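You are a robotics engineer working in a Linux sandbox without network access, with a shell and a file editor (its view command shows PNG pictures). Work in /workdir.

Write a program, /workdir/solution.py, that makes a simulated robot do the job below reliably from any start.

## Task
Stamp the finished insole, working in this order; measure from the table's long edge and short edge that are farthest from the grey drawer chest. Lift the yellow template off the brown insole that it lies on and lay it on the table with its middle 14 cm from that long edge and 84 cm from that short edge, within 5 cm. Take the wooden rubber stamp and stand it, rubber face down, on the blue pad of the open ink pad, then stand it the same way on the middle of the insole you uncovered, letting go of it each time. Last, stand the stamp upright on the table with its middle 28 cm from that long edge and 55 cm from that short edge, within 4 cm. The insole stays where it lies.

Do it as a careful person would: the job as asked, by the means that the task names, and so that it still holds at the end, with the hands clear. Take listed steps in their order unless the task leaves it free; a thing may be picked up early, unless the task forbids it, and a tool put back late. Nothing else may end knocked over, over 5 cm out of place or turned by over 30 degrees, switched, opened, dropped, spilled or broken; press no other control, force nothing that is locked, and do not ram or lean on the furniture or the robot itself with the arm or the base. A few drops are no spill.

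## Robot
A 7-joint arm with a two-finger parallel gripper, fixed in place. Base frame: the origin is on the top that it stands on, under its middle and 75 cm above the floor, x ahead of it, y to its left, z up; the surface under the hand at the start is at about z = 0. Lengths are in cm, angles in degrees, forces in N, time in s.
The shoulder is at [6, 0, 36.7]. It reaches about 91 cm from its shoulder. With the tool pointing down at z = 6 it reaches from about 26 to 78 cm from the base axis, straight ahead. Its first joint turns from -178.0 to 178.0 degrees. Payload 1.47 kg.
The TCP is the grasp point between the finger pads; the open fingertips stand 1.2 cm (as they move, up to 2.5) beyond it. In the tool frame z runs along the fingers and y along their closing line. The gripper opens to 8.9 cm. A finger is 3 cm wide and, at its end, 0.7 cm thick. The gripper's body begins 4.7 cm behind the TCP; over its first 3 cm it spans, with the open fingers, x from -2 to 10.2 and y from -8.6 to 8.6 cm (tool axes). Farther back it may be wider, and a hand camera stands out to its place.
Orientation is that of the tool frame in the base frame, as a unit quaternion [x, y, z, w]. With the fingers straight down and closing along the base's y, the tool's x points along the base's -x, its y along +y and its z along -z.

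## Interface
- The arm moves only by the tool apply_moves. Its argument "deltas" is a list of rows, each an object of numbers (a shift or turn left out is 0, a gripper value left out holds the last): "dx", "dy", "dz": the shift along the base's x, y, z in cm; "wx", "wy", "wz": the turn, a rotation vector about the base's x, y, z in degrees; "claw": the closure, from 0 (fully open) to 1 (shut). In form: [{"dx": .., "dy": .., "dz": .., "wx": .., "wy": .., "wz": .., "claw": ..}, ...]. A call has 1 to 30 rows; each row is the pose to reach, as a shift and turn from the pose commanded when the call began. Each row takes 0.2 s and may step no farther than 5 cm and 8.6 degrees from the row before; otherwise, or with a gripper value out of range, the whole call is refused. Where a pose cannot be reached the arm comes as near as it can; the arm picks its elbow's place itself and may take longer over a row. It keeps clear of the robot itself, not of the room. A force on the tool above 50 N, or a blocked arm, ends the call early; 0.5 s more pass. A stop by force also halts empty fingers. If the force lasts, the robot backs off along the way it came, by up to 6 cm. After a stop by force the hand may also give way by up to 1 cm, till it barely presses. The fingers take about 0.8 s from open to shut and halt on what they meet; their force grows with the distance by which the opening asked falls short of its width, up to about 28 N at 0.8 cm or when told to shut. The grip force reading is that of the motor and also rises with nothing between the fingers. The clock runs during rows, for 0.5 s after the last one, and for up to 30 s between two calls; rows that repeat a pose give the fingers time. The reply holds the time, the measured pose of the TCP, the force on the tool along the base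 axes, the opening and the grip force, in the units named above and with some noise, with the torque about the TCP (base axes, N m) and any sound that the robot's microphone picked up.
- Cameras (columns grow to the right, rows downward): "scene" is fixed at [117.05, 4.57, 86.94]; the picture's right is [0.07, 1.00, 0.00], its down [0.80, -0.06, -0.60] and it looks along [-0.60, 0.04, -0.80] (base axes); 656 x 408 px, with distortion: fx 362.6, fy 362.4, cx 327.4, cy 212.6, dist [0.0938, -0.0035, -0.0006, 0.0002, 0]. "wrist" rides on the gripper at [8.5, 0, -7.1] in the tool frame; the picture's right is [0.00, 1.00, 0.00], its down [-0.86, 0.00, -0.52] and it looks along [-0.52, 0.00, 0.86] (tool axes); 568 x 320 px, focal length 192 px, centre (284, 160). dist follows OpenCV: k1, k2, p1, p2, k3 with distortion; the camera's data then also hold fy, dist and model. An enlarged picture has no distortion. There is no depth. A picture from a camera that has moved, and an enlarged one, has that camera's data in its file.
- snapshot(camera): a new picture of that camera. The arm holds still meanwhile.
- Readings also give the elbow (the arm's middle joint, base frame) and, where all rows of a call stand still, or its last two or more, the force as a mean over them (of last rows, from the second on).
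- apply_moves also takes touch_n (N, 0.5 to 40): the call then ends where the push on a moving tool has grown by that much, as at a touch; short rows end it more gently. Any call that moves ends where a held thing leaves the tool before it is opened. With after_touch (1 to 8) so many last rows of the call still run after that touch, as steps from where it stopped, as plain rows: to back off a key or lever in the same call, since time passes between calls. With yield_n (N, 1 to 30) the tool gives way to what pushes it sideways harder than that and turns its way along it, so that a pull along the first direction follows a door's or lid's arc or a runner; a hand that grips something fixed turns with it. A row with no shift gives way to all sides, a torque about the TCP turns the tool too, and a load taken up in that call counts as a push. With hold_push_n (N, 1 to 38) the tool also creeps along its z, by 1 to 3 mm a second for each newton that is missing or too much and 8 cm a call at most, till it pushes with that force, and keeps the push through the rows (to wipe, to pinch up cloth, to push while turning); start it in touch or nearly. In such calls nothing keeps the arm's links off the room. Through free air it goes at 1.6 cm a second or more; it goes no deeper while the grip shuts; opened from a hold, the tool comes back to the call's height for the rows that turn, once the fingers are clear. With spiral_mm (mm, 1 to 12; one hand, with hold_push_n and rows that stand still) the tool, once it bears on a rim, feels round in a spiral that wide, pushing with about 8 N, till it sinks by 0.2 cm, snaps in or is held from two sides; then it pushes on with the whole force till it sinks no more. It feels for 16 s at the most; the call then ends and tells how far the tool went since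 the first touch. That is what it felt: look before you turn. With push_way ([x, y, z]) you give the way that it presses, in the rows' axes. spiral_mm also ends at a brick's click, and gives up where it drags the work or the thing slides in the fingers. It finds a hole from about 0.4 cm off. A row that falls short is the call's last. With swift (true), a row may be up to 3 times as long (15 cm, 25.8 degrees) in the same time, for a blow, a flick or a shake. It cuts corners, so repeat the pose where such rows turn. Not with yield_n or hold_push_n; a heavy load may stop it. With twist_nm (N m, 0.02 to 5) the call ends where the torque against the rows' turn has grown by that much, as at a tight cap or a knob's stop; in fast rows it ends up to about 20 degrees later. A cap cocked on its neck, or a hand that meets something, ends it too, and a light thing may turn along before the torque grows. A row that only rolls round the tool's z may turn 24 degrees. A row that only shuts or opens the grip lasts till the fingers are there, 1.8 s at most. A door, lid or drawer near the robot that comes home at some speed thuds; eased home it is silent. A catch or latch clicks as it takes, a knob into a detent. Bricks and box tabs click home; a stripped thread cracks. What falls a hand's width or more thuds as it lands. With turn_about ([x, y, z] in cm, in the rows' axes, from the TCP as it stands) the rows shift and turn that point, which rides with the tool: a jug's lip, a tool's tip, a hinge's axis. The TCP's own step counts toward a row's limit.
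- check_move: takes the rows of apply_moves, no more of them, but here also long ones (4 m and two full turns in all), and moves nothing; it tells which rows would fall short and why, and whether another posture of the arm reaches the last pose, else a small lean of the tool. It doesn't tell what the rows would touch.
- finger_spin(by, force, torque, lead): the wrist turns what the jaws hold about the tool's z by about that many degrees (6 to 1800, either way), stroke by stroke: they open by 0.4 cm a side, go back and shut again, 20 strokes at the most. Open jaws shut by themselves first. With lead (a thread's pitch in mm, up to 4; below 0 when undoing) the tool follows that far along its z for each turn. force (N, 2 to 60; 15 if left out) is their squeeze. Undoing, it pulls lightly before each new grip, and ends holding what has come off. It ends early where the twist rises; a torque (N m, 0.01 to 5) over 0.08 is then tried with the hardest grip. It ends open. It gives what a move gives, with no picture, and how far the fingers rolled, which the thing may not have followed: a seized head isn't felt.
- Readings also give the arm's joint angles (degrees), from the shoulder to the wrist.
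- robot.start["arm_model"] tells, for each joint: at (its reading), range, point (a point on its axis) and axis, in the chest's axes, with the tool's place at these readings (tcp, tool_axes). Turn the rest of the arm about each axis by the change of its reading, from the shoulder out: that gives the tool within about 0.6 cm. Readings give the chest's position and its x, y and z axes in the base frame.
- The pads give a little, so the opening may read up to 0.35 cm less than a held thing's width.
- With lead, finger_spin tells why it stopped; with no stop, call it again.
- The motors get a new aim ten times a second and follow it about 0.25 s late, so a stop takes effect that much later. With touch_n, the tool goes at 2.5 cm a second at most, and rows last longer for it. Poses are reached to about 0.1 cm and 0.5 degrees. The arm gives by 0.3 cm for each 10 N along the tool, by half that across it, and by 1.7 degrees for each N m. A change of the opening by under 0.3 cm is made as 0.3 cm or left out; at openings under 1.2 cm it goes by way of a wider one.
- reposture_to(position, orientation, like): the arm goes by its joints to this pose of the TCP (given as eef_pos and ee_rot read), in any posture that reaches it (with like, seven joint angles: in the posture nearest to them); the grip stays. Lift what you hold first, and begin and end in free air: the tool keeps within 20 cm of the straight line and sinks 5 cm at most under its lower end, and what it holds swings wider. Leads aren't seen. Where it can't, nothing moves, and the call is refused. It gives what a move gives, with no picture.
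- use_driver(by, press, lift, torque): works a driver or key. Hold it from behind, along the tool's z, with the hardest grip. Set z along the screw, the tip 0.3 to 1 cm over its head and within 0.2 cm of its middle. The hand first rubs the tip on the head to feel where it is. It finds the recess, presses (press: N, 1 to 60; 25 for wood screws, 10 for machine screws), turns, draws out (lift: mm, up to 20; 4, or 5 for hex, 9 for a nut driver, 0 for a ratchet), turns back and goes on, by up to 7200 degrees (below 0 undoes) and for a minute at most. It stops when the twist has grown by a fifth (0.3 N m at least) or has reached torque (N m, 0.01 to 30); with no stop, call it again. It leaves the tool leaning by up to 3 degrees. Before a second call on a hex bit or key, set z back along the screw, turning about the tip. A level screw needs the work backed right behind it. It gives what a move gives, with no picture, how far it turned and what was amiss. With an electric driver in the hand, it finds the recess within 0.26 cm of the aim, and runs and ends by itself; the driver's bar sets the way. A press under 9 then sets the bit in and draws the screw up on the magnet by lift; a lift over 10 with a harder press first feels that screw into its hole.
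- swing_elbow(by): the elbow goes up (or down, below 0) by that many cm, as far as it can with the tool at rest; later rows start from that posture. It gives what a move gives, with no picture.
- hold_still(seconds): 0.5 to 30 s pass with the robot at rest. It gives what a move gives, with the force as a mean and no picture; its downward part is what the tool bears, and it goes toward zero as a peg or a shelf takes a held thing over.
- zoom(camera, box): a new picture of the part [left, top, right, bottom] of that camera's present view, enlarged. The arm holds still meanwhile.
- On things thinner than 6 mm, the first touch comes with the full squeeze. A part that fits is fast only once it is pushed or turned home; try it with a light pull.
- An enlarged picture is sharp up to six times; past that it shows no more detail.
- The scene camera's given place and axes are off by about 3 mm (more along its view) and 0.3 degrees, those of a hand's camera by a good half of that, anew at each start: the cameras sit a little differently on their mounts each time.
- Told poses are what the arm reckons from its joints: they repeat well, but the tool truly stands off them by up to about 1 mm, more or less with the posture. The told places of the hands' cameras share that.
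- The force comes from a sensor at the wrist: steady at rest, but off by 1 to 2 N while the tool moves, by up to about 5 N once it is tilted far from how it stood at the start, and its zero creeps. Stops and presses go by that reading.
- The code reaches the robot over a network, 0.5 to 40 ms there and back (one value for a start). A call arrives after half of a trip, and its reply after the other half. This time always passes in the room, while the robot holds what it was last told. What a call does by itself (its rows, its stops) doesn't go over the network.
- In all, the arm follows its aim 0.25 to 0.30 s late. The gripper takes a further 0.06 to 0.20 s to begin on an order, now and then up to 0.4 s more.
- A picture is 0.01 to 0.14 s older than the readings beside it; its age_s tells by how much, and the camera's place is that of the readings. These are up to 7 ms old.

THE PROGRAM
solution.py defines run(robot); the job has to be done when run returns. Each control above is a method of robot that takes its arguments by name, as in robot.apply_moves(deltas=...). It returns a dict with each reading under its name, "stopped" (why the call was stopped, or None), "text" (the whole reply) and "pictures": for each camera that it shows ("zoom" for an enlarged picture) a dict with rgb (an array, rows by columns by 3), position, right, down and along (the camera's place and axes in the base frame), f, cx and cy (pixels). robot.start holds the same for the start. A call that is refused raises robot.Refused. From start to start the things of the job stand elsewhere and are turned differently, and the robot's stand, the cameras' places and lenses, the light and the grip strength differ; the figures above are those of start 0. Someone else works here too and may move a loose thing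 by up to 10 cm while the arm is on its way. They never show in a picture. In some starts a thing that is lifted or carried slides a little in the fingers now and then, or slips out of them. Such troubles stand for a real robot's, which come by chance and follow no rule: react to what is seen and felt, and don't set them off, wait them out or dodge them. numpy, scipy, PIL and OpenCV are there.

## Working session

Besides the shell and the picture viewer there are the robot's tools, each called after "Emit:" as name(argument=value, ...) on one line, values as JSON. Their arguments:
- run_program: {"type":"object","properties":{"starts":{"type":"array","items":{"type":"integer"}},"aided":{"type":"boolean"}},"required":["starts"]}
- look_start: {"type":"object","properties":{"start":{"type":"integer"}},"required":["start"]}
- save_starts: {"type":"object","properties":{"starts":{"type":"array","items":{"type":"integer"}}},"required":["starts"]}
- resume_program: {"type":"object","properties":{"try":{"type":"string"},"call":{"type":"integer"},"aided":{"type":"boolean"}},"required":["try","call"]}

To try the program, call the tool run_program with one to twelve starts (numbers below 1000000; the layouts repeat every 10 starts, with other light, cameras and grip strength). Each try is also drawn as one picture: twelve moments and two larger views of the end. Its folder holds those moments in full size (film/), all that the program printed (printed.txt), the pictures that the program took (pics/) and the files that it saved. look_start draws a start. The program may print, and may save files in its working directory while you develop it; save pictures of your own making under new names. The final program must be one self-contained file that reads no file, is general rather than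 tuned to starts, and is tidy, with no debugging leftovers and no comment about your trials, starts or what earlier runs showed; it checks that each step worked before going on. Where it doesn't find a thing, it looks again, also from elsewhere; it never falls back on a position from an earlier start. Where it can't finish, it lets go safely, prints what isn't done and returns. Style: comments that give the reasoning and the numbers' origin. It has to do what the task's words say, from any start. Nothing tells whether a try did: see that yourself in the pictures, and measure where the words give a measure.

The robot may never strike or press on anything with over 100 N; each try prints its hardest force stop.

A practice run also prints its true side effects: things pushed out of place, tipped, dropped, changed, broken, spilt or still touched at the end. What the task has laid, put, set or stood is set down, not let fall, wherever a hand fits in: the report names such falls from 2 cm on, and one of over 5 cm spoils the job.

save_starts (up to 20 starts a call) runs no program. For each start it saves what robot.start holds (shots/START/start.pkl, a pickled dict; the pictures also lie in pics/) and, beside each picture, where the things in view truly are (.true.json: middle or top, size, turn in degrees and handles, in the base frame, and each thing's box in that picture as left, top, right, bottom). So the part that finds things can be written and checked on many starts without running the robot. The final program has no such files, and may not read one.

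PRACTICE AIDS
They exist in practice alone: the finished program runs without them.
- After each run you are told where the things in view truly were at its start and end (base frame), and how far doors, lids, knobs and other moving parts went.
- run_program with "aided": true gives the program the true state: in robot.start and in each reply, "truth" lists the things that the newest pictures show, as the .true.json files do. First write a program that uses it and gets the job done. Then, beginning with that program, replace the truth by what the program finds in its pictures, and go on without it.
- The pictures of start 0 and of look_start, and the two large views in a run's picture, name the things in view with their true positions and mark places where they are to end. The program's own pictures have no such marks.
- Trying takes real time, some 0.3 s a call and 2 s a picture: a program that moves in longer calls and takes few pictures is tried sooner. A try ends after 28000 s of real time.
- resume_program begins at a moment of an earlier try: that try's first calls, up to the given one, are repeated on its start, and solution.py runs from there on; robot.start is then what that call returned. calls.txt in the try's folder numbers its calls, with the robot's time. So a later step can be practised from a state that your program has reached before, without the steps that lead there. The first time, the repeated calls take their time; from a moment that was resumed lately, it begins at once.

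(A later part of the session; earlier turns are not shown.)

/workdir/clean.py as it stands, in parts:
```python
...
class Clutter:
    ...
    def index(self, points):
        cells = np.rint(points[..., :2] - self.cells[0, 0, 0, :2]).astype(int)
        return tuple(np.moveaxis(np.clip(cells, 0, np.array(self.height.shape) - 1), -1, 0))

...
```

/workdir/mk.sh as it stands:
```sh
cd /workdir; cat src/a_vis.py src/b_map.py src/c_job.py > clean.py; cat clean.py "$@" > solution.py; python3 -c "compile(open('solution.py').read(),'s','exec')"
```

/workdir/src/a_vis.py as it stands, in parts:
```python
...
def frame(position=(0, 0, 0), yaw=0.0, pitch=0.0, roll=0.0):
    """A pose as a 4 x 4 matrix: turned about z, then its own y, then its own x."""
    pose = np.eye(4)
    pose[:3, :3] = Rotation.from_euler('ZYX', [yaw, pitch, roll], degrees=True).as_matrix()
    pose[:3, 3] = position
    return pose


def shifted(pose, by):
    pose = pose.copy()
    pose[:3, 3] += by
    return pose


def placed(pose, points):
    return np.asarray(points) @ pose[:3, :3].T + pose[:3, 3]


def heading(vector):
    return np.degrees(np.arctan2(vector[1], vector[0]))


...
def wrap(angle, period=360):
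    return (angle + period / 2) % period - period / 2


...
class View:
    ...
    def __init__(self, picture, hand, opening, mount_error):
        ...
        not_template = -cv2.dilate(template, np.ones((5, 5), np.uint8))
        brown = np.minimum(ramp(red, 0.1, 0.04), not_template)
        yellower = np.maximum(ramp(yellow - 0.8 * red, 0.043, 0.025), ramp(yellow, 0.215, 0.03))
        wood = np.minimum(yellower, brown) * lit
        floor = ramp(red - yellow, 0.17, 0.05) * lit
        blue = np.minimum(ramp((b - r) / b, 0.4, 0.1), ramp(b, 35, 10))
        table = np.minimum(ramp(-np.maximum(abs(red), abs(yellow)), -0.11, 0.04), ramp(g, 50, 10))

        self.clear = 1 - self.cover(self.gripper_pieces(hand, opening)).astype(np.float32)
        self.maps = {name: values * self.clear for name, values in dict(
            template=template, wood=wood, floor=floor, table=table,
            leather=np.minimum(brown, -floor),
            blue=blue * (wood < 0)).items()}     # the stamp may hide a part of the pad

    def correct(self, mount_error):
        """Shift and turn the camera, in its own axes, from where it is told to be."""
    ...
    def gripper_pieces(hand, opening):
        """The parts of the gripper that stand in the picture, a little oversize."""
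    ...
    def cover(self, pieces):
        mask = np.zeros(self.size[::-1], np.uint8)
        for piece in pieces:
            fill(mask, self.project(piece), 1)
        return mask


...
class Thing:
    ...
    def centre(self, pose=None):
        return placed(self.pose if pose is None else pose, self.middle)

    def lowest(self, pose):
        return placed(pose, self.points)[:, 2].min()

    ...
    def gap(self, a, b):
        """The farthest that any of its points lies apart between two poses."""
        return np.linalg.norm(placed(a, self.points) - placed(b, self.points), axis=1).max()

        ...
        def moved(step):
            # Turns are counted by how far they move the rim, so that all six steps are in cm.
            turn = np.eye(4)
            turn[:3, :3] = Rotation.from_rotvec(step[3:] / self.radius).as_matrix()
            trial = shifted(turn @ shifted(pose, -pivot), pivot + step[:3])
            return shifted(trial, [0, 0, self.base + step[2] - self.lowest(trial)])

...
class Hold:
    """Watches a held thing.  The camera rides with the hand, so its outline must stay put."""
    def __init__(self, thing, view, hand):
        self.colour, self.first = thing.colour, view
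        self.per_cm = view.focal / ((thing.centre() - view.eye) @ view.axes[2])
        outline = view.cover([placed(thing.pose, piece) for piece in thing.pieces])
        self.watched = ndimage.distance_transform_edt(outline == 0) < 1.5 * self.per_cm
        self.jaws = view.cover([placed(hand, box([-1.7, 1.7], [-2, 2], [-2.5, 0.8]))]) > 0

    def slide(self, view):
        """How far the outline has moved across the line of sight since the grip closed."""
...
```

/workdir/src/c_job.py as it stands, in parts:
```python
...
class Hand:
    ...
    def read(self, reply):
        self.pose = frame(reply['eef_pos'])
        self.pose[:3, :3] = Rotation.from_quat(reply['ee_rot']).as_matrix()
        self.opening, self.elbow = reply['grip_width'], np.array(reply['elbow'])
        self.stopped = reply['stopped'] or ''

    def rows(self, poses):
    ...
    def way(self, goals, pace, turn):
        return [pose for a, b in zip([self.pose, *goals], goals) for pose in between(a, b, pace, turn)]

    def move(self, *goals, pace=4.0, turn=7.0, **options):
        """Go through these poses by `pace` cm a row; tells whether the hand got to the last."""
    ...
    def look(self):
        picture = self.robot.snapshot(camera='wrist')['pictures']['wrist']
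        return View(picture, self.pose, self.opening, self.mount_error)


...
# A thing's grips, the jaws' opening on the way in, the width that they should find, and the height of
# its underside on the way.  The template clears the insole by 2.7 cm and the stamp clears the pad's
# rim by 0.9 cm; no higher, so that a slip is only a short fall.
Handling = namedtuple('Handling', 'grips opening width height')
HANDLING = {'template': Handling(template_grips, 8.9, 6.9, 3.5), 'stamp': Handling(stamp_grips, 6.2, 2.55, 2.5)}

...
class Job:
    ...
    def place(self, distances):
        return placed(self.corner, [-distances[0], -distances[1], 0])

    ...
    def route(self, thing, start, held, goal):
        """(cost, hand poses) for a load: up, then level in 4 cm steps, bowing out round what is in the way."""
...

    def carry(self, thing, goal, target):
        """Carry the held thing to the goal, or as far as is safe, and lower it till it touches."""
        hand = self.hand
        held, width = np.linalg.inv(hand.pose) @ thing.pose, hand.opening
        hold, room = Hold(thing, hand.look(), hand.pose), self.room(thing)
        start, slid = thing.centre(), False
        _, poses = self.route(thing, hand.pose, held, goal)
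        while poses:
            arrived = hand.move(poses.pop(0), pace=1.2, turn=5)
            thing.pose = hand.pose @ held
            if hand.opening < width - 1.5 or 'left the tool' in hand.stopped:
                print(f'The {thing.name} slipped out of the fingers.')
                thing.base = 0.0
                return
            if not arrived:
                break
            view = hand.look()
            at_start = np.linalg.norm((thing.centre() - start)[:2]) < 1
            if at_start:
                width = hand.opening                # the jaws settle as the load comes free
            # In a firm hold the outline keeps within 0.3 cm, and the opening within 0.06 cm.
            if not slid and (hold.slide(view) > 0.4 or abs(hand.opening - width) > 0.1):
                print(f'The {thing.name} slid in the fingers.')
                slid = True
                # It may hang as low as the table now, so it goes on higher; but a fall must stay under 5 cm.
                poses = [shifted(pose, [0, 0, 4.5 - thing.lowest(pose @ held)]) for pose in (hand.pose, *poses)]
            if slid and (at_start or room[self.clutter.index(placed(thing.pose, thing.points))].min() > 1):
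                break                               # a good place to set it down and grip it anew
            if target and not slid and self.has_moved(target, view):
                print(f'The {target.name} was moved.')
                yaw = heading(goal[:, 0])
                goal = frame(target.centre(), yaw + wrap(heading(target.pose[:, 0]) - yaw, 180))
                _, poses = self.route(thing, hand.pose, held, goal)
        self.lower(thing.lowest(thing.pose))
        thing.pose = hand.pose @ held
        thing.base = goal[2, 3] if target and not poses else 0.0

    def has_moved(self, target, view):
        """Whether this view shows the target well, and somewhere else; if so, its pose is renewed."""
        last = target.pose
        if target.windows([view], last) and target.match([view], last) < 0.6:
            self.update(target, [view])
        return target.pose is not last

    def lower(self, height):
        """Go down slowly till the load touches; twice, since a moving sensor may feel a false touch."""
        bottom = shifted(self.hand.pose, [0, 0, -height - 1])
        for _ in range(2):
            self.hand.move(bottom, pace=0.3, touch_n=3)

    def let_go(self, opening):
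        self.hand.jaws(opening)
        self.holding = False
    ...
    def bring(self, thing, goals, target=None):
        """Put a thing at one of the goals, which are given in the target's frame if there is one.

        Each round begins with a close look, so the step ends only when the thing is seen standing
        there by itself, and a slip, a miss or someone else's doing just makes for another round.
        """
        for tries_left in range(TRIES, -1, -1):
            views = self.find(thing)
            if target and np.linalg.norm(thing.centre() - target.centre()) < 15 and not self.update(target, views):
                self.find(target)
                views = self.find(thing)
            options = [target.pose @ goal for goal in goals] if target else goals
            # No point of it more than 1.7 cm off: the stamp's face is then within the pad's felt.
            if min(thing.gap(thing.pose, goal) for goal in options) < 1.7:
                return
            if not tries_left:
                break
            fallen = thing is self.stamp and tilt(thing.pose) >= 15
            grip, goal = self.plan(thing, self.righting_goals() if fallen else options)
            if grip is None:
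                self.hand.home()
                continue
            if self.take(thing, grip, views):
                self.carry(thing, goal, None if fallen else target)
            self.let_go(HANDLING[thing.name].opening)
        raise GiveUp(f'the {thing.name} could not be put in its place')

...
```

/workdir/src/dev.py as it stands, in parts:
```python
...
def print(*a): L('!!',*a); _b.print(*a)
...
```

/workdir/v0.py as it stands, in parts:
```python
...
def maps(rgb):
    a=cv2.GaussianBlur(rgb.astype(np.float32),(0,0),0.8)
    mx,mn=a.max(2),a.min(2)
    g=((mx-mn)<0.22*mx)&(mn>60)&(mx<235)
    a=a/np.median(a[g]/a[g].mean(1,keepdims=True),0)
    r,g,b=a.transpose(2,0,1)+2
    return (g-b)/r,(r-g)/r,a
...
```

View /workdir/view/pad.png

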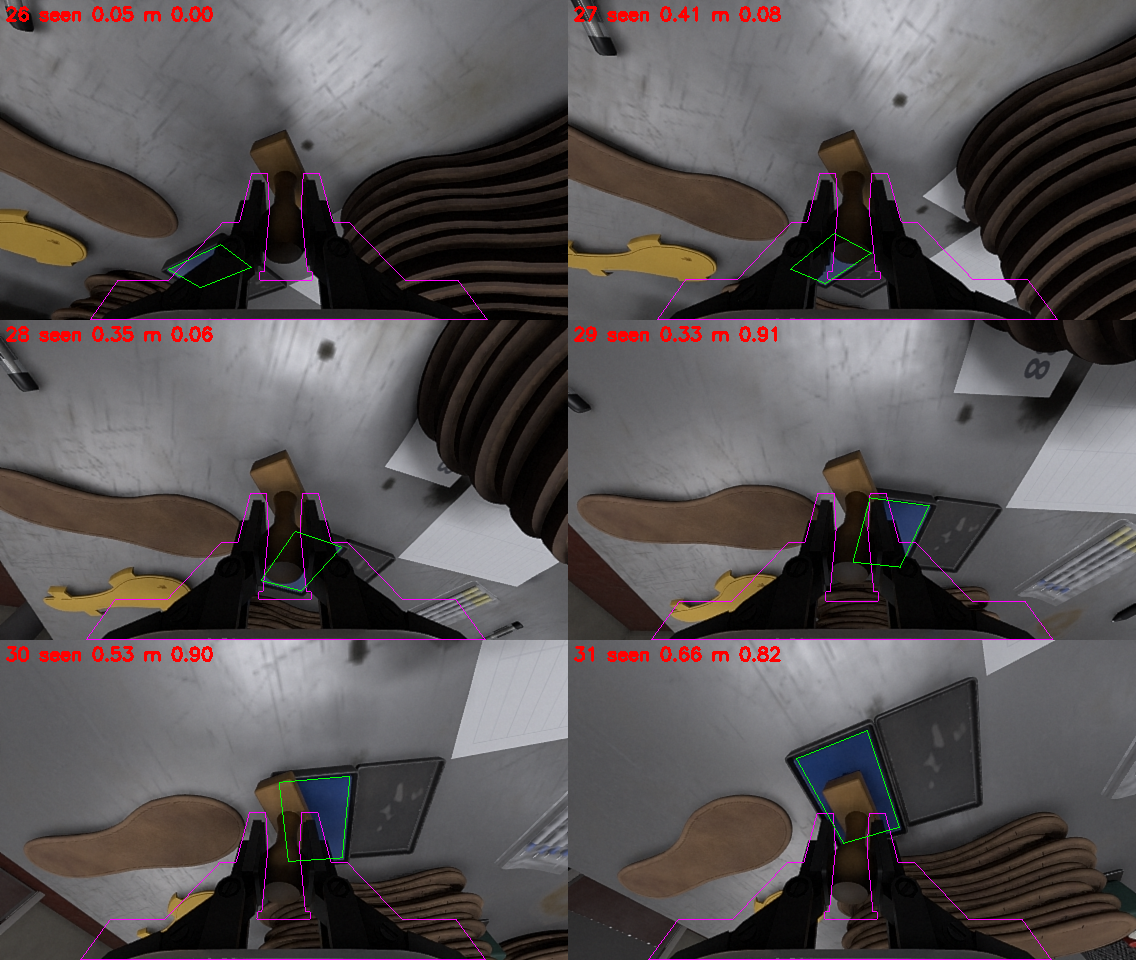

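```bash
cd /workdir && cp -r src src_bak_015 && python3 - <<'EOF'
import re
def sub(f,a,b):
    s=open(f).read(); assert s.count(a)==1,(f,a,s.count(a)); open(f,'w').write(s.replace(a,b))
A='src/a_vis.py'; C='src/c_job.py'
sub(A,'''        self.clear = 1 - self.cover(self.gripper_pieces(hand, opening)).astype(np.float32)
        self.maps = {name: values * self.clear for name, values in dict(
            template=template, wood=wood, floor=floor, table=table,
            leather=np.minimum(brown, -floor),
            blue=blue * (wood < 0)).items()}     # the stamp may hide a part of the pad

''','''        self.maps = dict(template=template, wood=wood, floor=floor, table=table,
                         leather=np.minimum(brown, -floor),
                         blue=blue * (wood < 0))    # the stamp may hide a part of the pad
        self.clear = np.ones_like(table)
        self.hide(self.cover(self.gripper_pieces(hand, opening)) > 0)

    def hide(self, mask):
        for values in (self.clear, *self.maps.values()):
            values[mask] = 0

''')
sub(A,'''        outline = view.cover([placed(thing.pose, piece) for piece in thing.pieces])
        self.watched = ndimage.distance_transform_edt(outline == 0) < 1.5 * self.per_cm
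''','''        outside = view.cover([placed(thing.pose, piece) for piece in thing.pieces]) == 0
        distance = ndimage.distance_transform_edt(outside) / self.per_cm
        self.outline, self.watched = distance < 0.3, distance < 1.5
''')
sub(C,'''        self.opening, self.elbow = reply['grip_width'], np.array(reply['elbow'])
        self.stopped = reply['stopped'] or \'\'
''','''        self.opening, self.squeeze = reply['grip_width'], reply['grip_force']
        self.elbow, self.stopped = np.array(reply['elbow']), reply['stopped'] or \'\'
''')
sub(C,'''# its underside on the way.  The template clears the insole by 2.7 cm and the stamp clears the pad's
# rim by 0.9 cm; no higher, so that a slip is only a short fall.
''','''# its underside on the way.  The template clears the insole by 2.7 cm.  The stamp clears the pad's rim
# by 2.3 cm, which is as far as its knob can slide unnoticed.  No higher: a slip must be a short fall.
''')
sub(C,"6.2, 2.55, 2.5)}","6.2, 2.55, 3.9)}")
s=open(C).read()
i=s.index('    def carry(self'); j=s.index('    def has_moved(')
s=s[:i]+'''    def carry(self, thing, goal, target):
        """Carry the held thing to the goal, or as far as is safe, and lower it; False if it fell."""
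        hand = self.hand
        held, width = np.linalg.inv(hand.pose) @ thing.pose, hand.opening
        hold, room = Hold(thing, hand.look(), hand.pose), self.room(thing)
        start, slid = thing.centre(), False

        def lost():
            return hand.opening < width - 1.5 or 'left the tool' in hand.stopped

        _, poses = self.route(thing, hand.pose, held, goal)
        while poses:
            arrived = hand.move(poses.pop(0), pace=1.2, turn=5)
            thing.pose = hand.pose @ held
            if lost() or not arrived:
                break
            view = hand.look()
            at_start = np.linalg.norm((thing.centre() - start)[:2]) < 1
            if at_start:
                width = hand.opening                # the jaws settle as the load comes free
            # A firm hold keeps the outline within 0.3 cm and the opening within 0.06 cm, at 18 N or more.
            if not slid and (hold.slide(view) > 0.4 or abs(hand.opening - width) > 0.1 or hand.squeeze < 10):
                print(f'The {thing.name} slid in the fingers.')
                slid = True
                # It may be resting on something now; 1 cm higher it is free, and still under 5 cm up.
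                poses = [shifted(pose, [0, 0, 1]) for pose in (hand.pose, *poses)]
            if slid and (at_start or room[self.clutter.index(placed(thing.pose, thing.points))].min() > 1):
                break                               # a good place to set it down and grip it anew
            view.hide(hold.outline)
            if target and not slid and self.has_moved(target, view):
                print(f'The {target.name} was moved.')
                yaw = heading(goal[:, 0])
                goal = frame(target.centre(), yaw + wrap(heading(target.pose[:, 0]) - yaw, 180))
                _, poses = self.route(thing, hand.pose, held, goal)
        if not lost():
            self.lower(thing.lowest(thing.pose))
        thing.pose = hand.pose @ held
        thing.base = goal[2, 3] if target and not poses else 0.0
        if lost():
            print(f'The {thing.name} slipped out of the fingers.')
        return not lost()

'''+s[j:]
open(C,'w').write(s)
sub(C,'''        for _ in range(2):
            self.hand.move(bottom, pace=0.3, touch_n=3)
''','''        for _ in range(2):
            self.hand.move(bottom, pace=0.3, touch_n=3)
            if 'left the tool' in self.hand.stopped:
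                return
''')
sub(C,'''        there by itself, and a slip, a miss or someone else's doing just makes for another round.
        """
''','''        there by itself, and a slip, a miss or someone else's doing just makes for another round.
        A thing that fell is taken again and set down, even if it fell in the right place.
        """
        fell = False
''')
sub(C,'''            if min(thing.gap(thing.pose, goal) for goal in options) < 1.7:
                return
''','''            if min(thing.gap(thing.pose, goal) for goal in options) < 1.7 and not (fell and tries_left):
                return
''')
sub(C,'''                self.carry(thing, goal, None if fallen else target)
''','''                fell = not self.carry(thing, goal, None if fallen else target)
''')
EOF
sh mk.sh src/dev.py; grep -h "left the tool" runs/01*/log.txt | cut -c1-230 | head; grep -n "left the tool" runs/015_start28/calls.txt | head -3
```

```text
  #147 apply 216.0 [41.34, 29.93, 4.68] y127 l2 F [0.5, -0.1, 0.4] w 0.88 2.4 j [156, -65, -115, 122, -81, 58, 144] stopped in row 3: the held thing left the tool; the commanded pose is now the measured one []
  #115 apply 197.5 [40.48, 29.07, 4.77] y303 l3 F [-0.3, -0.3, -0.5] w 3.81 2.1 j [149, -78, -106, 125, -92, 72, -29] stopped in row 3: the held thing left the tool; the commanded pose is now the measured one []
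  #51 apply 88.1 [29.75, 28.08, 4.63] y127 l0 F [0.2, 0.2, 0.2] w 0.77 2.0 j [162, -46, -122, 141, -77, 39, 156] stopped in row 3: the held thing left the tool; the commanded pose is now the measured one []
  #69 apply 116.9 [29.52, 28.16, 4.48] y130 l0 F [-0.2, -0.2, 0.2] w 3.85 1.9 j [154, -58, -115, 141, -85, 50, 156] stopped in row 1: the held thing left the tool; the commanded pose is now the measured one []
  #43 apply 79.4 [41.25, 29.21, 4.75] y112 l3 F [-0.1, 0.3, 0.2] w 5.61 1.8 j [166, -48, -130, 126, -69, 38, 156] stopped in row 3: the held thing left the tool; the commanded pose is now the measured one []
  #32 apply 48.9 [30.37, 27.71, 4.8] y292 l1 F [0.0, -0.1, -0.4] w 1.21 2.2 j [61, 22, -8, 149, 16, 8, -75] E [14, 14, 62]  stopped in row 3: the held thing left the tool; the commanded pose is now the measured one []
  #37 apply 52.0 [30.12, 27.37, 5.77] y295 l1 F [-0.4, 0.0, -0.5] w 3.84 2.8 j [57, 20, -6, 150, 8, 9, -72] E [15, 12, 63]  stopped in row 1: the held thing left the tool; the commanded pose is now the measured one []
  #69 apply 99.5 [75.07, 12.49, 8.72] y174 l15 F [-0.1, 0.2, 0.4] w 0.0 20.0 j [12, 54, -2, 81, -6, 30, 22] E [32, 6, 49]  stopped in row 3: the held thing left the tool; the commanded pose is now the measured one []
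  #31 apply 53.3 [40.38, 29.52, 3.65] y284 l7 F [0.5, -0.2, 0.8] w 0.0 14.6 j [56, 32, -12, 135, 10, 8, -68] E [18, 16, 59]  stopped in row 9: the held thing left the tool; the commanded pose is now the measured one []
  #53 apply 85.1 [34.81, 29.42, 5.94] y113 l5 F [0.1, 0.1, 0.1] w 0.0 5.2 j [81, 28, -27, 141, 42, 13, 83] E [11, 17, 61]  stopped in row 4: the held thing left the tool; the commanded pose is now the measured one []
```

```bash
cd /workdir && cat >> t_rel.py <<'EOF'
    for held,n,seq,lean in ev:
        if seq and all(s!='OUT' and s[1]<0.4 for s in seq): ALL.setdefault(held,[]).append((min(s[2] for s in seq),max(s[2] for s in seq),max(s[1] for s in seq),min(s[3] for s in seq)))
for k,v in ALL.items():
    v=np.array(v); print(k,len(v),np.sort(v[:,0])[:12],v[:,1].max(),np.sort(v[:,2])[-10:],np.sort(v[:,3])[:6])
EOF
sed -i 's/^# relative motion.*/ALL={}/' t_rel.py; python3 t_rel.py | tail -5
```

```text
015_start31 plate #27 l6 step 0 ['OUT']
015_start31 plate #43 l6 step 0 [(np.float64(1.0), 0.56, -0.32, 19.6)]
015_start33 plate #27 l6 step 1 [(np.float64(0.4), 0.24, -0.11, 24.9), (np.float64(0.6), 0.31, -0.11, 25.3), (np.float64(0.6), 0.39, -0.11, 25.1)]
template 33 [-0.24 -0.23 -0.22 -0.22 -0.22 -0.22 -0.22 -0.21 -0.21 -0.21 -0.2  -0.2 ] 0.0 [0.24 0.25 0.25 0.28 0.28 0.29 0.3  0.33 0.36 0.39] [18.8 18.8 19.1 19.4 20.  20.9]
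er stamp 65 [-0.42 -0.16 -0.06 -0.05 -0.04 -0.04 -0.03  0.    0.    0.    0.    0.  ] 0.0 [0.29 0.29 0.29 0.33 0.33 0.33 0.34 0.35 0.37 0.39] [ 0.1  0.2  0.4 20.4 20.7 20.8]
```

```bash
cd /workdir && python3 - <<'EOF'
def sub(f,a,b):
    s=open(f).read(); assert s.count(a)==1,(f,a,s.count(a)); open(f,'w').write(s.replace(a,b))
C='src/c_job.py'
sub(C,'''            if at_start:
                width = hand.opening                # the jaws settle as the load comes free
''','''            if at_start and thing is self.template:
                width = hand.opening                # its lugs settle in the jaws as it comes free
''')
EOF
sh mk.sh src/dev.py
```

```text
(no output)
```

Emit:
run_program(starts=[25,26,28,30,20,22,27,24], aided=true)

```text
start 25: the program ran to its end; ended at 229 s after 181 calls; force stops 0; side effects: none; picture: runs/016_start25/film.png
truly, at the start (base frame, cm): right marking template middle [42.6, 23.8, 1.0], turned -72.0 degrees; table front strip top [20.0, 21.5, 0.0], turned 180.0 degrees; rubber stamp middle [74.2, 5.3, 3.9], turned -77.0 degrees; ink pad top [47.1, -0.5, 1.4], turned 173.0 degrees; right insole middle [48.1, 19.0, 0.6], turned -90.0 degrees; table marking spot top [73.0, 10.0, 0.0], turned 180.0 degrees; wedge insole middle [72.7, -16.6, 13.6], turned 156.0 degrees; wedge insole middle [73.3, -15.8, 12.9], turned 158.0 degrees; wedge insole middle [73.9, -15.3, 12.1], turned 160.0 degrees; wedge insole middle [74.4, -14.3, 11.4], turned 163.0 degrees; work sheet middle [58.0, -23.3, 0.0], its own corners [[65.6, -13.1, 0.0], [50.8, -12.8, 0.0], [50.4, -33.5, 0.0], [65.2, -33.8, 0.0]], 100% lying open; wedge insole middle [75.1, -13.6, 10.7], turned 162.0 degrees; pen refill middle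 [42.8, -25.3, 0.3], turned -20.0 degrees; wedge insole middle [75.0, -12.4, 9.9], turned 165.0 degrees; pen refill middle [42.2, -26.7, 0.3], turned -19.0 degrees; wedge insole middle [75.6, -21.2, 9.2], turned 170.0 degrees
truly, at the end (base frame, cm): right marking template middle [30.3, 20.4, 0.5], turned -47.0 degrees; table front strip top [20.0, 21.5, 0.0], turned 180.0 degrees; rubber stamp middle [59.3, 6.3, 3.9], turned 85.0 degrees; ink pad top [47.2, -0.5, 1.4], turned 173.0 degrees; right insole middle [48.1, 19.0, 0.6], turned -90.0 degrees; table marking spot top [73.0, 10.0, 0.0], turned 180.0 degrees; wedge insole middle [72.7, -16.6, 13.6], turned 156.0 degrees; wedge insole middle [73.3, -15.8, 12.9], turned 158.0 degrees; wedge insole middle [73.9, -15.3, 12.1], turned 160.0 degrees; wedge insole middle [74.4, -14.3, 11.4], turned 163.0 degrees; wedge insole middle [75.0, -12.4, 9.9], turned 165.0 degrees; wedge insole middle [75.3, -10.9, 9.2], turned 167.0 degrees; wedge insole middle [75.1, -13.6, 10.7], turned 162.0 degrees; wedge insole middle [75.9, -10.0, 8.5], turned 167.0 degrees; wedge insole middle [75.6, -10.2, 7.8], turned 170.0 degrees; wedge insole middle [76.4, -9.4, 7.0], turned 169.0 degrees
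The ink pad was moved.
The stamp slid in the fingers.
The insole is stamped, and the template and the stamp are in their places.

start 26: the program ran to its end; ended at 348 s after 267 calls; force stops 0; side effects: none; picture: runs/016_start26/film.png
truly, at the start (base frame, cm): right marking template middle [42.6, 23.8, 1.0], turned -72.0 degrees; table front strip top [20.0, 21.5, 0.0], turned 180.0 degrees; rubber stamp middle [78.2, 14.1, 3.9], turned 49.0 degrees; ink pad top [49.0, -0.4, 1.4], turned 180.0 degrees; right insole middle [48.1, 19.0, 0.6], turned -90.0 degrees; table marking spot top [73.0, 10.0, 0.0], turned 180.0 degrees; marked left insole middle [29.4, -4.5, 7.4], turned 86.0 degrees; marked left insole middle [29.7, -3.9, 6.8], turned 87.0 degrees; marked left insole middle [30.4, -3.2, 5.5], turned 91.0 degrees; marked left insole middle [29.9, -4.5, 6.2], turned 87.0 degrees; marked left insole middle [30.7, -4.6, 4.9], turned 90.0 degrees; marked left insole middle [30.9, -4.1, 4.3], turned 91.0 degrees; marked left insole middle [31.3, -5.0, 3.7], turned 93.0 degrees; marked left insole middle [31.9, -5.5, 3.1], turned 93.0 degrees; marked left insole middle [32.4, -3.4, 1.8], turned 92.0 degrees; marked left insole middle [31.7, -4.9, 2.5], turned 91.0 degrees
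truly, at the end (base frame, cm): right marking template middle [30.4, 20.1, 0.5], turned -47.0 degrees; table front strip top [20.0, 21.5, 0.0], turned 180.0 degrees; rubber stamp middle [59.5, 6.1, 3.9], turned -79.0 degrees; ink pad top [49.1, -0.4, 1.4], turned 180.0 degrees; right insole middle [48.1, 19.0, 0.6], turned -90.0 degrees; table marking spot top [73.0, 10.0, 0.0], turned 180.0 degrees; wedge insole middle [72.7, -16.6, 13.6], turned 156.0 degrees; wedge insole middle [73.3, -15.8, 12.9], turned 158.0 degrees; wedge insole middle [73.9, -15.3, 12.1], turned 160.0 degrees; wedge insole middle [74.4, -14.3, 11.4], turned 163.0 degrees; wedge insole middle [75.0, -12.4, 9.9], turned 165.0 degrees; wedge insole middle [75.3, -10.9, 9.2], turned 167.0 degrees; wedge insole middle [75.1, -13.6, 10.7], turned 162.0 degrees; wedge insole middle [75.9, -10.0, 8.5], turned 167.0 degrees; wedge insole middle [75.6, -10.2, 7.8], turned 170.0 degrees; wedge insole middle [76.4, -9.4, 7.0], turned 169.0 degrees
The template slid in the fingers.
The template slipped out of the fingers.
The template slipped out of the fingers.
The stamp slipped out of the fingers.
The insole is stamped, and the template and the stamp are in their places.

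start 28: the program ran to its end; ended at 299 s after 242 calls; force stops 0; side effects: none; picture: runs/016_start28/film.png
truly, at the start (base frame, cm): right marking template middle [42.5, 23.8, 1.0], turned -72.0 degrees; table front strip top [20.0, 21.5, 0.0], turned -180.0 degrees; rubber stamp middle [77.1, 21.3, 3.9], turned 53.0 degrees; ink pad top [47.8, -7.3, 1.4], turned 9.0 degrees; right insole middle [48.1, 19.0, 0.6], turned -90.0 degrees; table marking spot top [73.0, 10.0, 0.0], turned -180.0 degrees; marked left insole middle [29.7, -3.9, 6.8], turned 87.0 degrees; marked left insole middle [29.4, -4.5, 7.4], turned 86.0 degrees; marked left insole middle [30.4, -3.2, 5.5], turned 91.0 degrees; marked left insole middle [29.9, -4.5, 6.2], turned 87.0 degrees; marked left insole middle [30.7, -4.6, 4.9], turned 90.0 degrees; marked left insole middle [30.9, -4.1, 4.3], turned 91.0 degrees; marked left insole middle [31.3, -5.0, 3.7], turned 93.0 degrees; marked left insole middle [32.4, -3.4, 1.8], turned 92.0 degrees; marked left insole middle [31.9, -5.5, 3.1], turned 93.0 degrees; marked left insole middle [31.7, -4.9, 2.5], turned 91.0 degrees
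truly, at the end (base frame, cm): right marking template middle [30.6, 21.6, 0.5], turned -63.0 degrees; table front strip top [20.0, 21.5, 0.0], turned -180.0 degrees; rubber stamp middle [59.8, 6.7, 3.9], turned 96.0 degrees; ink pad top [47.8, -7.3, 1.4], turned 9.0 degrees; right insole middle [48.1, 19.0, 0.6], turned -90.0 degrees; table marking spot top [73.0, 10.0, 0.0], turned -180.0 degrees; wedge insole middle [72.8, -16.6, 13.6], turned 157.0 degrees; wedge insole middle [73.4, -15.8, 12.9], turned 158.0 degrees; wedge insole middle [74.0, -15.3, 12.1], turned 160.0 degrees; wedge insole middle [74.5, -14.3, 11.4], turned 163.0 degrees; wedge insole middle [75.0, -12.4, 9.9], turned 165.0 degrees; wedge insole middle [75.2, -13.6, 10.7], turned 162.0 degrees; wedge insole middle [75.3, -10.9, 9.2], turned 167.0 degrees; wedge insole middle [75.9, -10.0, 8.5], turned 167.0 degrees; wedge insole middle [75.6, -10.2, 7.8], turned 170.0 degrees; wedge insole middle [76.4, -9.4, 7.0], turned 169.0 degrees
The template slipped out of the fingers.
The template slid in the fingers.
The template slid in the fingers.
The template slipped out of the fingers.
The template slipped out of the fingers.
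The insole is stamped, and the template and the stamp are in their places.

start 30: the program ran to its end; ended at 448 s after 329 calls; force stops 0; side effects: none; picture: runs/016_start30/film.png
truly, at the start (base frame, cm): right marking template middle [42.5, 23.8, 1.0], turned -72.0 degrees; table front strip top [20.0, 21.5, 0.0], turned -180.0 degrees; rubber stamp middle [70.4, 17.8, 3.9], turned -56.0 degrees; ink pad top [56.6, -5.4, 1.4], turned 82.0 degrees; right insole middle [48.1, 19.0, 0.6], turned -90.0 degrees; table marking spot top [73.0, 10.0, 0.0], turned -180.0 degrees; marked left insole middle [29.7, -3.9, 6.8], turned 87.0 degrees; marked left insole middle [29.4, -4.5, 7.4], turned 86.0 degrees; marked left insole middle [30.4, -3.2, 5.5], turned 91.0 degrees; marked left insole middle [29.9, -4.5, 6.2], turned 87.0 degrees; marked left insole middle [30.7, -4.6, 4.9], turned 90.0 degrees; marked left insole middle [30.9, -4.1, 4.3], turned 91.0 degrees; marked left insole middle [31.3, -5.0, 3.7], turned 93.0 degrees; marked left insole middle [32.4, -3.4, 1.8], turned 92.0 degrees; marked left insole middle [31.9, -5.5, 3.1], turned 93.0 degrees; marked left insole middle [31.7, -4.9, 2.5], turned 91.0 degrees
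truly, at the end (base frame, cm): right marking template middle [30.4, 20.4, 0.5], turned -53.0 degrees; table front strip top [20.0, 21.5, 0.0], turned -180.0 degrees; rubber stamp middle [59.5, 6.5, 3.9], turned -81.0 degrees; ink pad top [56.5, -5.4, 1.4], turned 82.0 degrees; right insole middle [48.1, 19.0, 0.6], turned -90.0 degrees; table marking spot top [73.0, 10.0, 0.0], turned -180.0 degrees; wedge insole middle [72.8, -16.6, 13.6], turned 157.0 degrees; wedge insole middle [73.4, -15.8, 12.9], turned 158.0 degrees; wedge insole middle [74.0, -15.3, 12.1], turned 160.0 degrees; wedge insole middle [74.5, -14.3, 11.4], turned 163.0 degrees; wedge insole middle [75.0, -12.4, 9.9], turned 165.0 degrees; wedge insole middle [75.3, -10.9, 9.2], turned 167.0 degrees; wedge insole middle [75.2, -13.6, 10.7], turned 162.0 degrees; wedge insole middle [75.9, -10.0, 8.5], turned 167.0 degrees; wedge insole middle [75.6, -10.2, 7.8], turned 170.0 degrees; wedge insole middle [76.4, -9.4, 7.0], turned 169.0 degrees
truly, parts that move: tally counter count key slides from 0 (shut) to 4 (open) mm: -0 at the start, -0 to -0 on the way, -0 at the end; tally counter clear key slides from 0 (shut) to 4 (open) mm: -0 at the start, -0 to -0 on the way, -0 at the end
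The template slid in the fingers.
The template slid in the fingers.
The stamp slid in the fingers.
The stamp slid in the fingers.
The stamp slid in the fingers.
The insole is stamped, and the template and the stamp are in their places.

start 20: the program ran to its end; ended at 245 s after 198 calls; force stops 0; side effects: ink pad was pushed out of place; picture: runs/016_start20/film.png
truly, at the start (base frame, cm): right marking template middle [42.5, 23.8, 1.0], turned -72.0 degrees; table front strip top [20.0, 21.5, 0.0], turned -180.0 degrees; rubber stamp middle [70.4, 17.8, 3.9], turned -56.0 degrees; ink pad top [56.6, -5.4, 1.4], turned 82.0 degrees; right insole middle [48.1, 19.0, 0.6], turned -90.0 degrees; table marking spot top [73.0, 10.0, 0.0], turned -180.0 degrees; ink pad middle [53.0, -4.9, 0.8], turned 82.0 degrees; paper slip middle [64.0, -7.5, 0.1], its own corners [[66.5, -3.8, 0.0], [61.5, -3.8, 0.0], [61.5, -11.2, 0.0], [66.5, -11.2, 0.0]], 100% lying open; marked left insole middle [29.7, -3.9, 6.8], turned 87.0 degrees; marked left insole middle [29.4, -4.5, 7.4], turned 86.0 degrees; marked left insole middle [30.4, -3.2, 5.5], turned 91.0 degrees; wedge insole middle [75.3, -10.9, 9.2], turned 167.0 degrees; wedge insole middle [72.8, -16.6, 13.6], turned 157.0 degrees; marked left insole middle [29.9, -4.5, 6.2], turned 87.0 degrees; wedge insole middle [73.4, -15.8, 12.9], turned 158.0 degrees; wedge insole middle [75.0, -12.4, 9.9], turned 165.0 degrees
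truly, at the end (base frame, cm): right marking template middle [30.3, 21.6, 0.5], turned -57.0 degrees; table front strip top [20.0, 21.5, 0.0], turned -180.0 degrees; rubber stamp middle [59.3, 6.6, 3.9], turned 101.0 degrees; ink pad top [55.3, -11.6, 1.4], turned 70.0 degrees; right insole middle [48.1, 19.0, 0.6], turned -90.0 degrees; table marking spot top [73.0, 10.0, 0.0], turned -180.0 degrees; wedge insole middle [72.8, -16.6, 13.6], turned 157.0 degrees; wedge insole middle [73.4, -15.8, 12.9], turned 158.0 degrees; wedge insole middle [74.0, -15.3, 12.1], turned 160.0 degrees; wedge insole middle [74.5, -14.3, 11.4], turned 163.0 degrees; wedge insole middle [75.0, -12.4, 9.9], turned 165.0 degrees; wedge insole middle [75.3, -10.9, 9.2], turned 167.0 degrees; wedge insole middle [75.2, -13.6, 10.7], turned 162.0 degrees; wedge insole middle [75.9, -10.0, 8.5], turned 167.0 degrees; wedge insole middle [75.6, -10.2, 7.8], turned 170.0 degrees; wedge insole middle [76.4, -9.4, 7.0], turned 169.0 degrees
The ink pad was moved.
The stamp slid in the fingers.
The stamp slipped out of the fingers.
The stamp slid in the fingers.
The insole is stamped, and the template and the stamp are in their places.

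start 22: the program ran to its end; ended at 200 s after 161 calls; force stops 0; side effects: none; picture: runs/016_start22/film.png
truly, at the start (base frame, cm): right marking template middle [42.6, 23.8, 1.0], turned -72.0 degrees; table front strip top [20.0, 21.5, 0.0], turned 180.0 degrees; rubber stamp middle [73.6, 8.9, 3.9], turned 12.0 degrees; ink pad top [49.0, -0.4, 1.4], turned 180.0 degrees; right insole middle [48.1, 19.0, 0.6], turned -90.0 degrees; table marking spot top [73.0, 10.0, 0.0], turned 180.0 degrees; marked left insole middle [29.7, -3.9, 6.8], turned 87.0 degrees; marked left insole middle [30.4, -3.2, 5.5], turned 91.0 degrees; marked left insole middle [29.4, -4.5, 7.4], turned 86.0 degrees; marked left insole middle [29.9, -4.5, 6.2], turned 87.0 degrees; marked left insole middle [30.9, -4.1, 4.3], turned 91.0 degrees; marked left insole middle [30.7, -4.6, 4.9], turned 90.0 degrees; marked left insole middle [32.4, -3.4, 1.8], turned 92.0 degrees; marked left insole middle [31.3, -5.0, 3.7], turned 93.0 degrees; marked left insole middle [31.7, -4.9, 2.5], turned 91.0 degrees; marked left insole middle [31.9, -5.5, 3.1], turned 93.0 degrees
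truly, at the end (base frame, cm): right marking template middle [30.8, 21.6, 0.5], turned -63.0 degrees; table front strip top [20.0, 21.5, 0.0], turned 180.0 degrees; rubber stamp middle [59.8, 6.7, 3.9], turned -100.0 degrees; ink pad top [49.1, -0.4, 1.4], turned 180.0 degrees; right insole middle [48.1, 19.0, 0.6], turned -90.0 degrees; table marking spot top [73.0, 10.0, 0.0], turned 180.0 degrees; wedge insole middle [72.7, -16.6, 13.6], turned 156.0 degrees; wedge insole middle [73.3, -15.8, 12.9], turned 158.0 degrees; wedge insole middle [73.9, -15.3, 12.1], turned 160.0 degrees; wedge insole middle [74.4, -14.3, 11.4], turned 163.0 degrees; wedge insole middle [75.0, -12.4, 9.9], turned 165.0 degrees; wedge insole middle [75.3, -10.9, 9.2], turned 167.0 degrees; wedge insole middle [75.1, -13.6, 10.7], turned 162.0 degrees; wedge insole middle [75.9, -10.0, 8.5], turned 167.0 degrees; wedge insole middle [75.6, -10.2, 7.8], turned 170.0 degrees; wedge insole middle [76.4, -9.4, 7.0], turned 169.0 degrees
The stamp slid in the fingers.
The insole is stamped, and the template and the stamp are in their places.

start 27: the program ran to its end; ended at 198 s after 162 calls; force stops 0; side effects: none; picture: runs/016_start27/film.png
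truly, at the start (base frame, cm): right marking template middle [42.6, 23.8, 1.0], turned -72.0 degrees; table front strip top [20.0, 21.5, 0.0], turned 180.0 degrees; rubber stamp middle [76.6, 14.4, 3.9], turned 90.0 degrees; ink pad top [49.0, -0.4, 1.4], turned 180.0 degrees; right insole middle [48.1, 19.0, 0.6], turned -90.0 degrees; table marking spot top [73.0, 10.0, 0.0], turned 180.0 degrees; marked left insole middle [29.7, -3.9, 6.8], turned 87.0 degrees; marked left insole middle [29.4, -4.5, 7.4], turned 86.0 degrees; marked left insole middle [30.4, -3.2, 5.5], turned 91.0 degrees; marked left insole middle [29.9, -4.5, 6.2], turned 87.0 degrees; marked left insole middle [30.7, -4.6, 4.9], turned 90.0 degrees; marked left insole middle [31.3, -5.0, 3.7], turned 93.0 degrees; marked left insole middle [32.4, -3.4, 1.8], turned 92.0 degrees; marked left insole middle [31.9, -5.5, 3.1], turned 93.0 degrees; marked left insole middle [32.5, -4.9, 1.1], turned 97.0 degrees; marked left insole middle [33.1, -5.0, 0.6], turned 94.0 degrees
truly, at the end (base frame, cm): right marking template middle [30.2, 21.6, 0.5], turned -68.0 degrees; table front strip top [20.0, 21.5, 0.0], turned 180.0 degrees; rubber stamp middle [59.3, 6.5, 3.9], turned 100.0 degrees; ink pad top [49.0, -0.4, 1.4], turned -180.0 degrees; right insole middle [48.1, 19.0, 0.6], turned -90.0 degrees; table marking spot top [73.0, 10.0, 0.0], turned 180.0 degrees; wedge insole middle [72.7, -16.6, 13.6], turned 156.0 degrees; wedge insole middle [73.3, -15.8, 12.9], turned 158.0 degrees; wedge insole middle [73.9, -15.3, 12.1], turned 160.0 degrees; wedge insole middle [74.4, -14.3, 11.4], turned 163.0 degrees; wedge insole middle [75.0, -12.4, 9.9], turned 165.0 degrees; wedge insole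 middle [75.3, -10.9, 9.2], turned 167.0 degrees; wedge insole middle [75.1, -13.6, 10.7], turned 162.0 degrees; wedge insole middle [75.9, -10.0, 8.5], turned 167.0 degrees; wedge insole middle [75.6, -10.2, 7.8], turned 170.0 degrees; wedge insole middle [76.4, -9.4, 7.0], turned 169.0 degrees
The insole is stamped, and the template and the stamp are in their places.

start 24: the program ran to its end; ended at 229 s after 181 calls; force stops 0; side effects: none; picture: runs/016_start24/film.png
truly, at the start (base frame, cm): right marking template middle [42.6, 23.8, 1.0], turned -72.0 degrees; table front strip top [20.0, 21.5, 0.0], turned 180.0 degrees; rubber stamp middle [77.1, 7.7, 3.9], turned 1.0 degrees; ink pad top [45.8, -3.1, 1.4], turned -96.0 degrees; right insole middle [48.1, 19.0, 0.6], turned -90.0 degrees; table marking spot top [73.0, 10.0, 0.0], turned 180.0 degrees; pen middle [65.8, 27.6, 0.5], turned -153.0 degrees; ink pad middle [49.4, -3.4, 0.8], turned -96.0 degrees; marked left insole middle [30.4, -3.2, 5.5], turned 91.0 degrees; marked left insole middle [29.7, -3.9, 6.8], turned 87.0 degrees; marked left insole middle [29.4, -4.5, 7.4], turned 86.0 degrees; marked left insole middle [29.9, -4.5, 6.2], turned 87.0 degrees; marked left insole middle [30.9, -4.1, 4.3], turned 91.0 degrees; marked left insole middle [30.7, -4.6, 4.9], turned 90.0 degrees; marked left insole middle [32.4, -3.4, 1.8], turned 92.0 degrees; marked left insole middle [31.3, -5.0, 3.7], turned 93.0 degrees
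truly, at the end (base frame, cm): right marking template middle [30.3, 21.5, 0.5], turned -67.0 degrees; table front strip top [20.0, 21.5, 0.0], turned 180.0 degrees; rubber stamp middle [59.5, 6.3, 3.9], turned -82.0 degrees; ink pad top [45.8, -3.1, 1.4], turned -95.0 degrees; right insole middle [48.1, 19.0, 0.6], turned -90.0 degrees; table marking spot top [73.0, 10.0, 0.0], turned 180.0 degrees; wedge insole middle [72.7, -16.6, 13.6], turned 156.0 degrees; wedge insole middle [73.3, -15.8, 12.9], turned 158.0 degrees; wedge insole middle [73.9, -15.3, 12.1], turned 160.0 degrees; wedge insole middle [74.4, -14.3, 11.4], turned 163.0 degrees; wedge insole middle [75.0, -12.4, 9.9], turned 165.0 degrees; wedge insole middle [75.3, -10.9, 9.2], turned 167.0 degrees; wedge insole middle [75.1, -13.6, 10.7], turned 162.0 degrees; wedge insole middle [75.9, -10.0, 8.5], turned 167.0 degrees; wedge insole middle [75.6, -10.2, 7.8], turned 170.0 degrees; wedge insole middle [76.4, -9.4, 7.0], turned 169.0 degrees
The template slipped out of the fingers.
The insole is stamped, and the template and the stamp are in their places.
```

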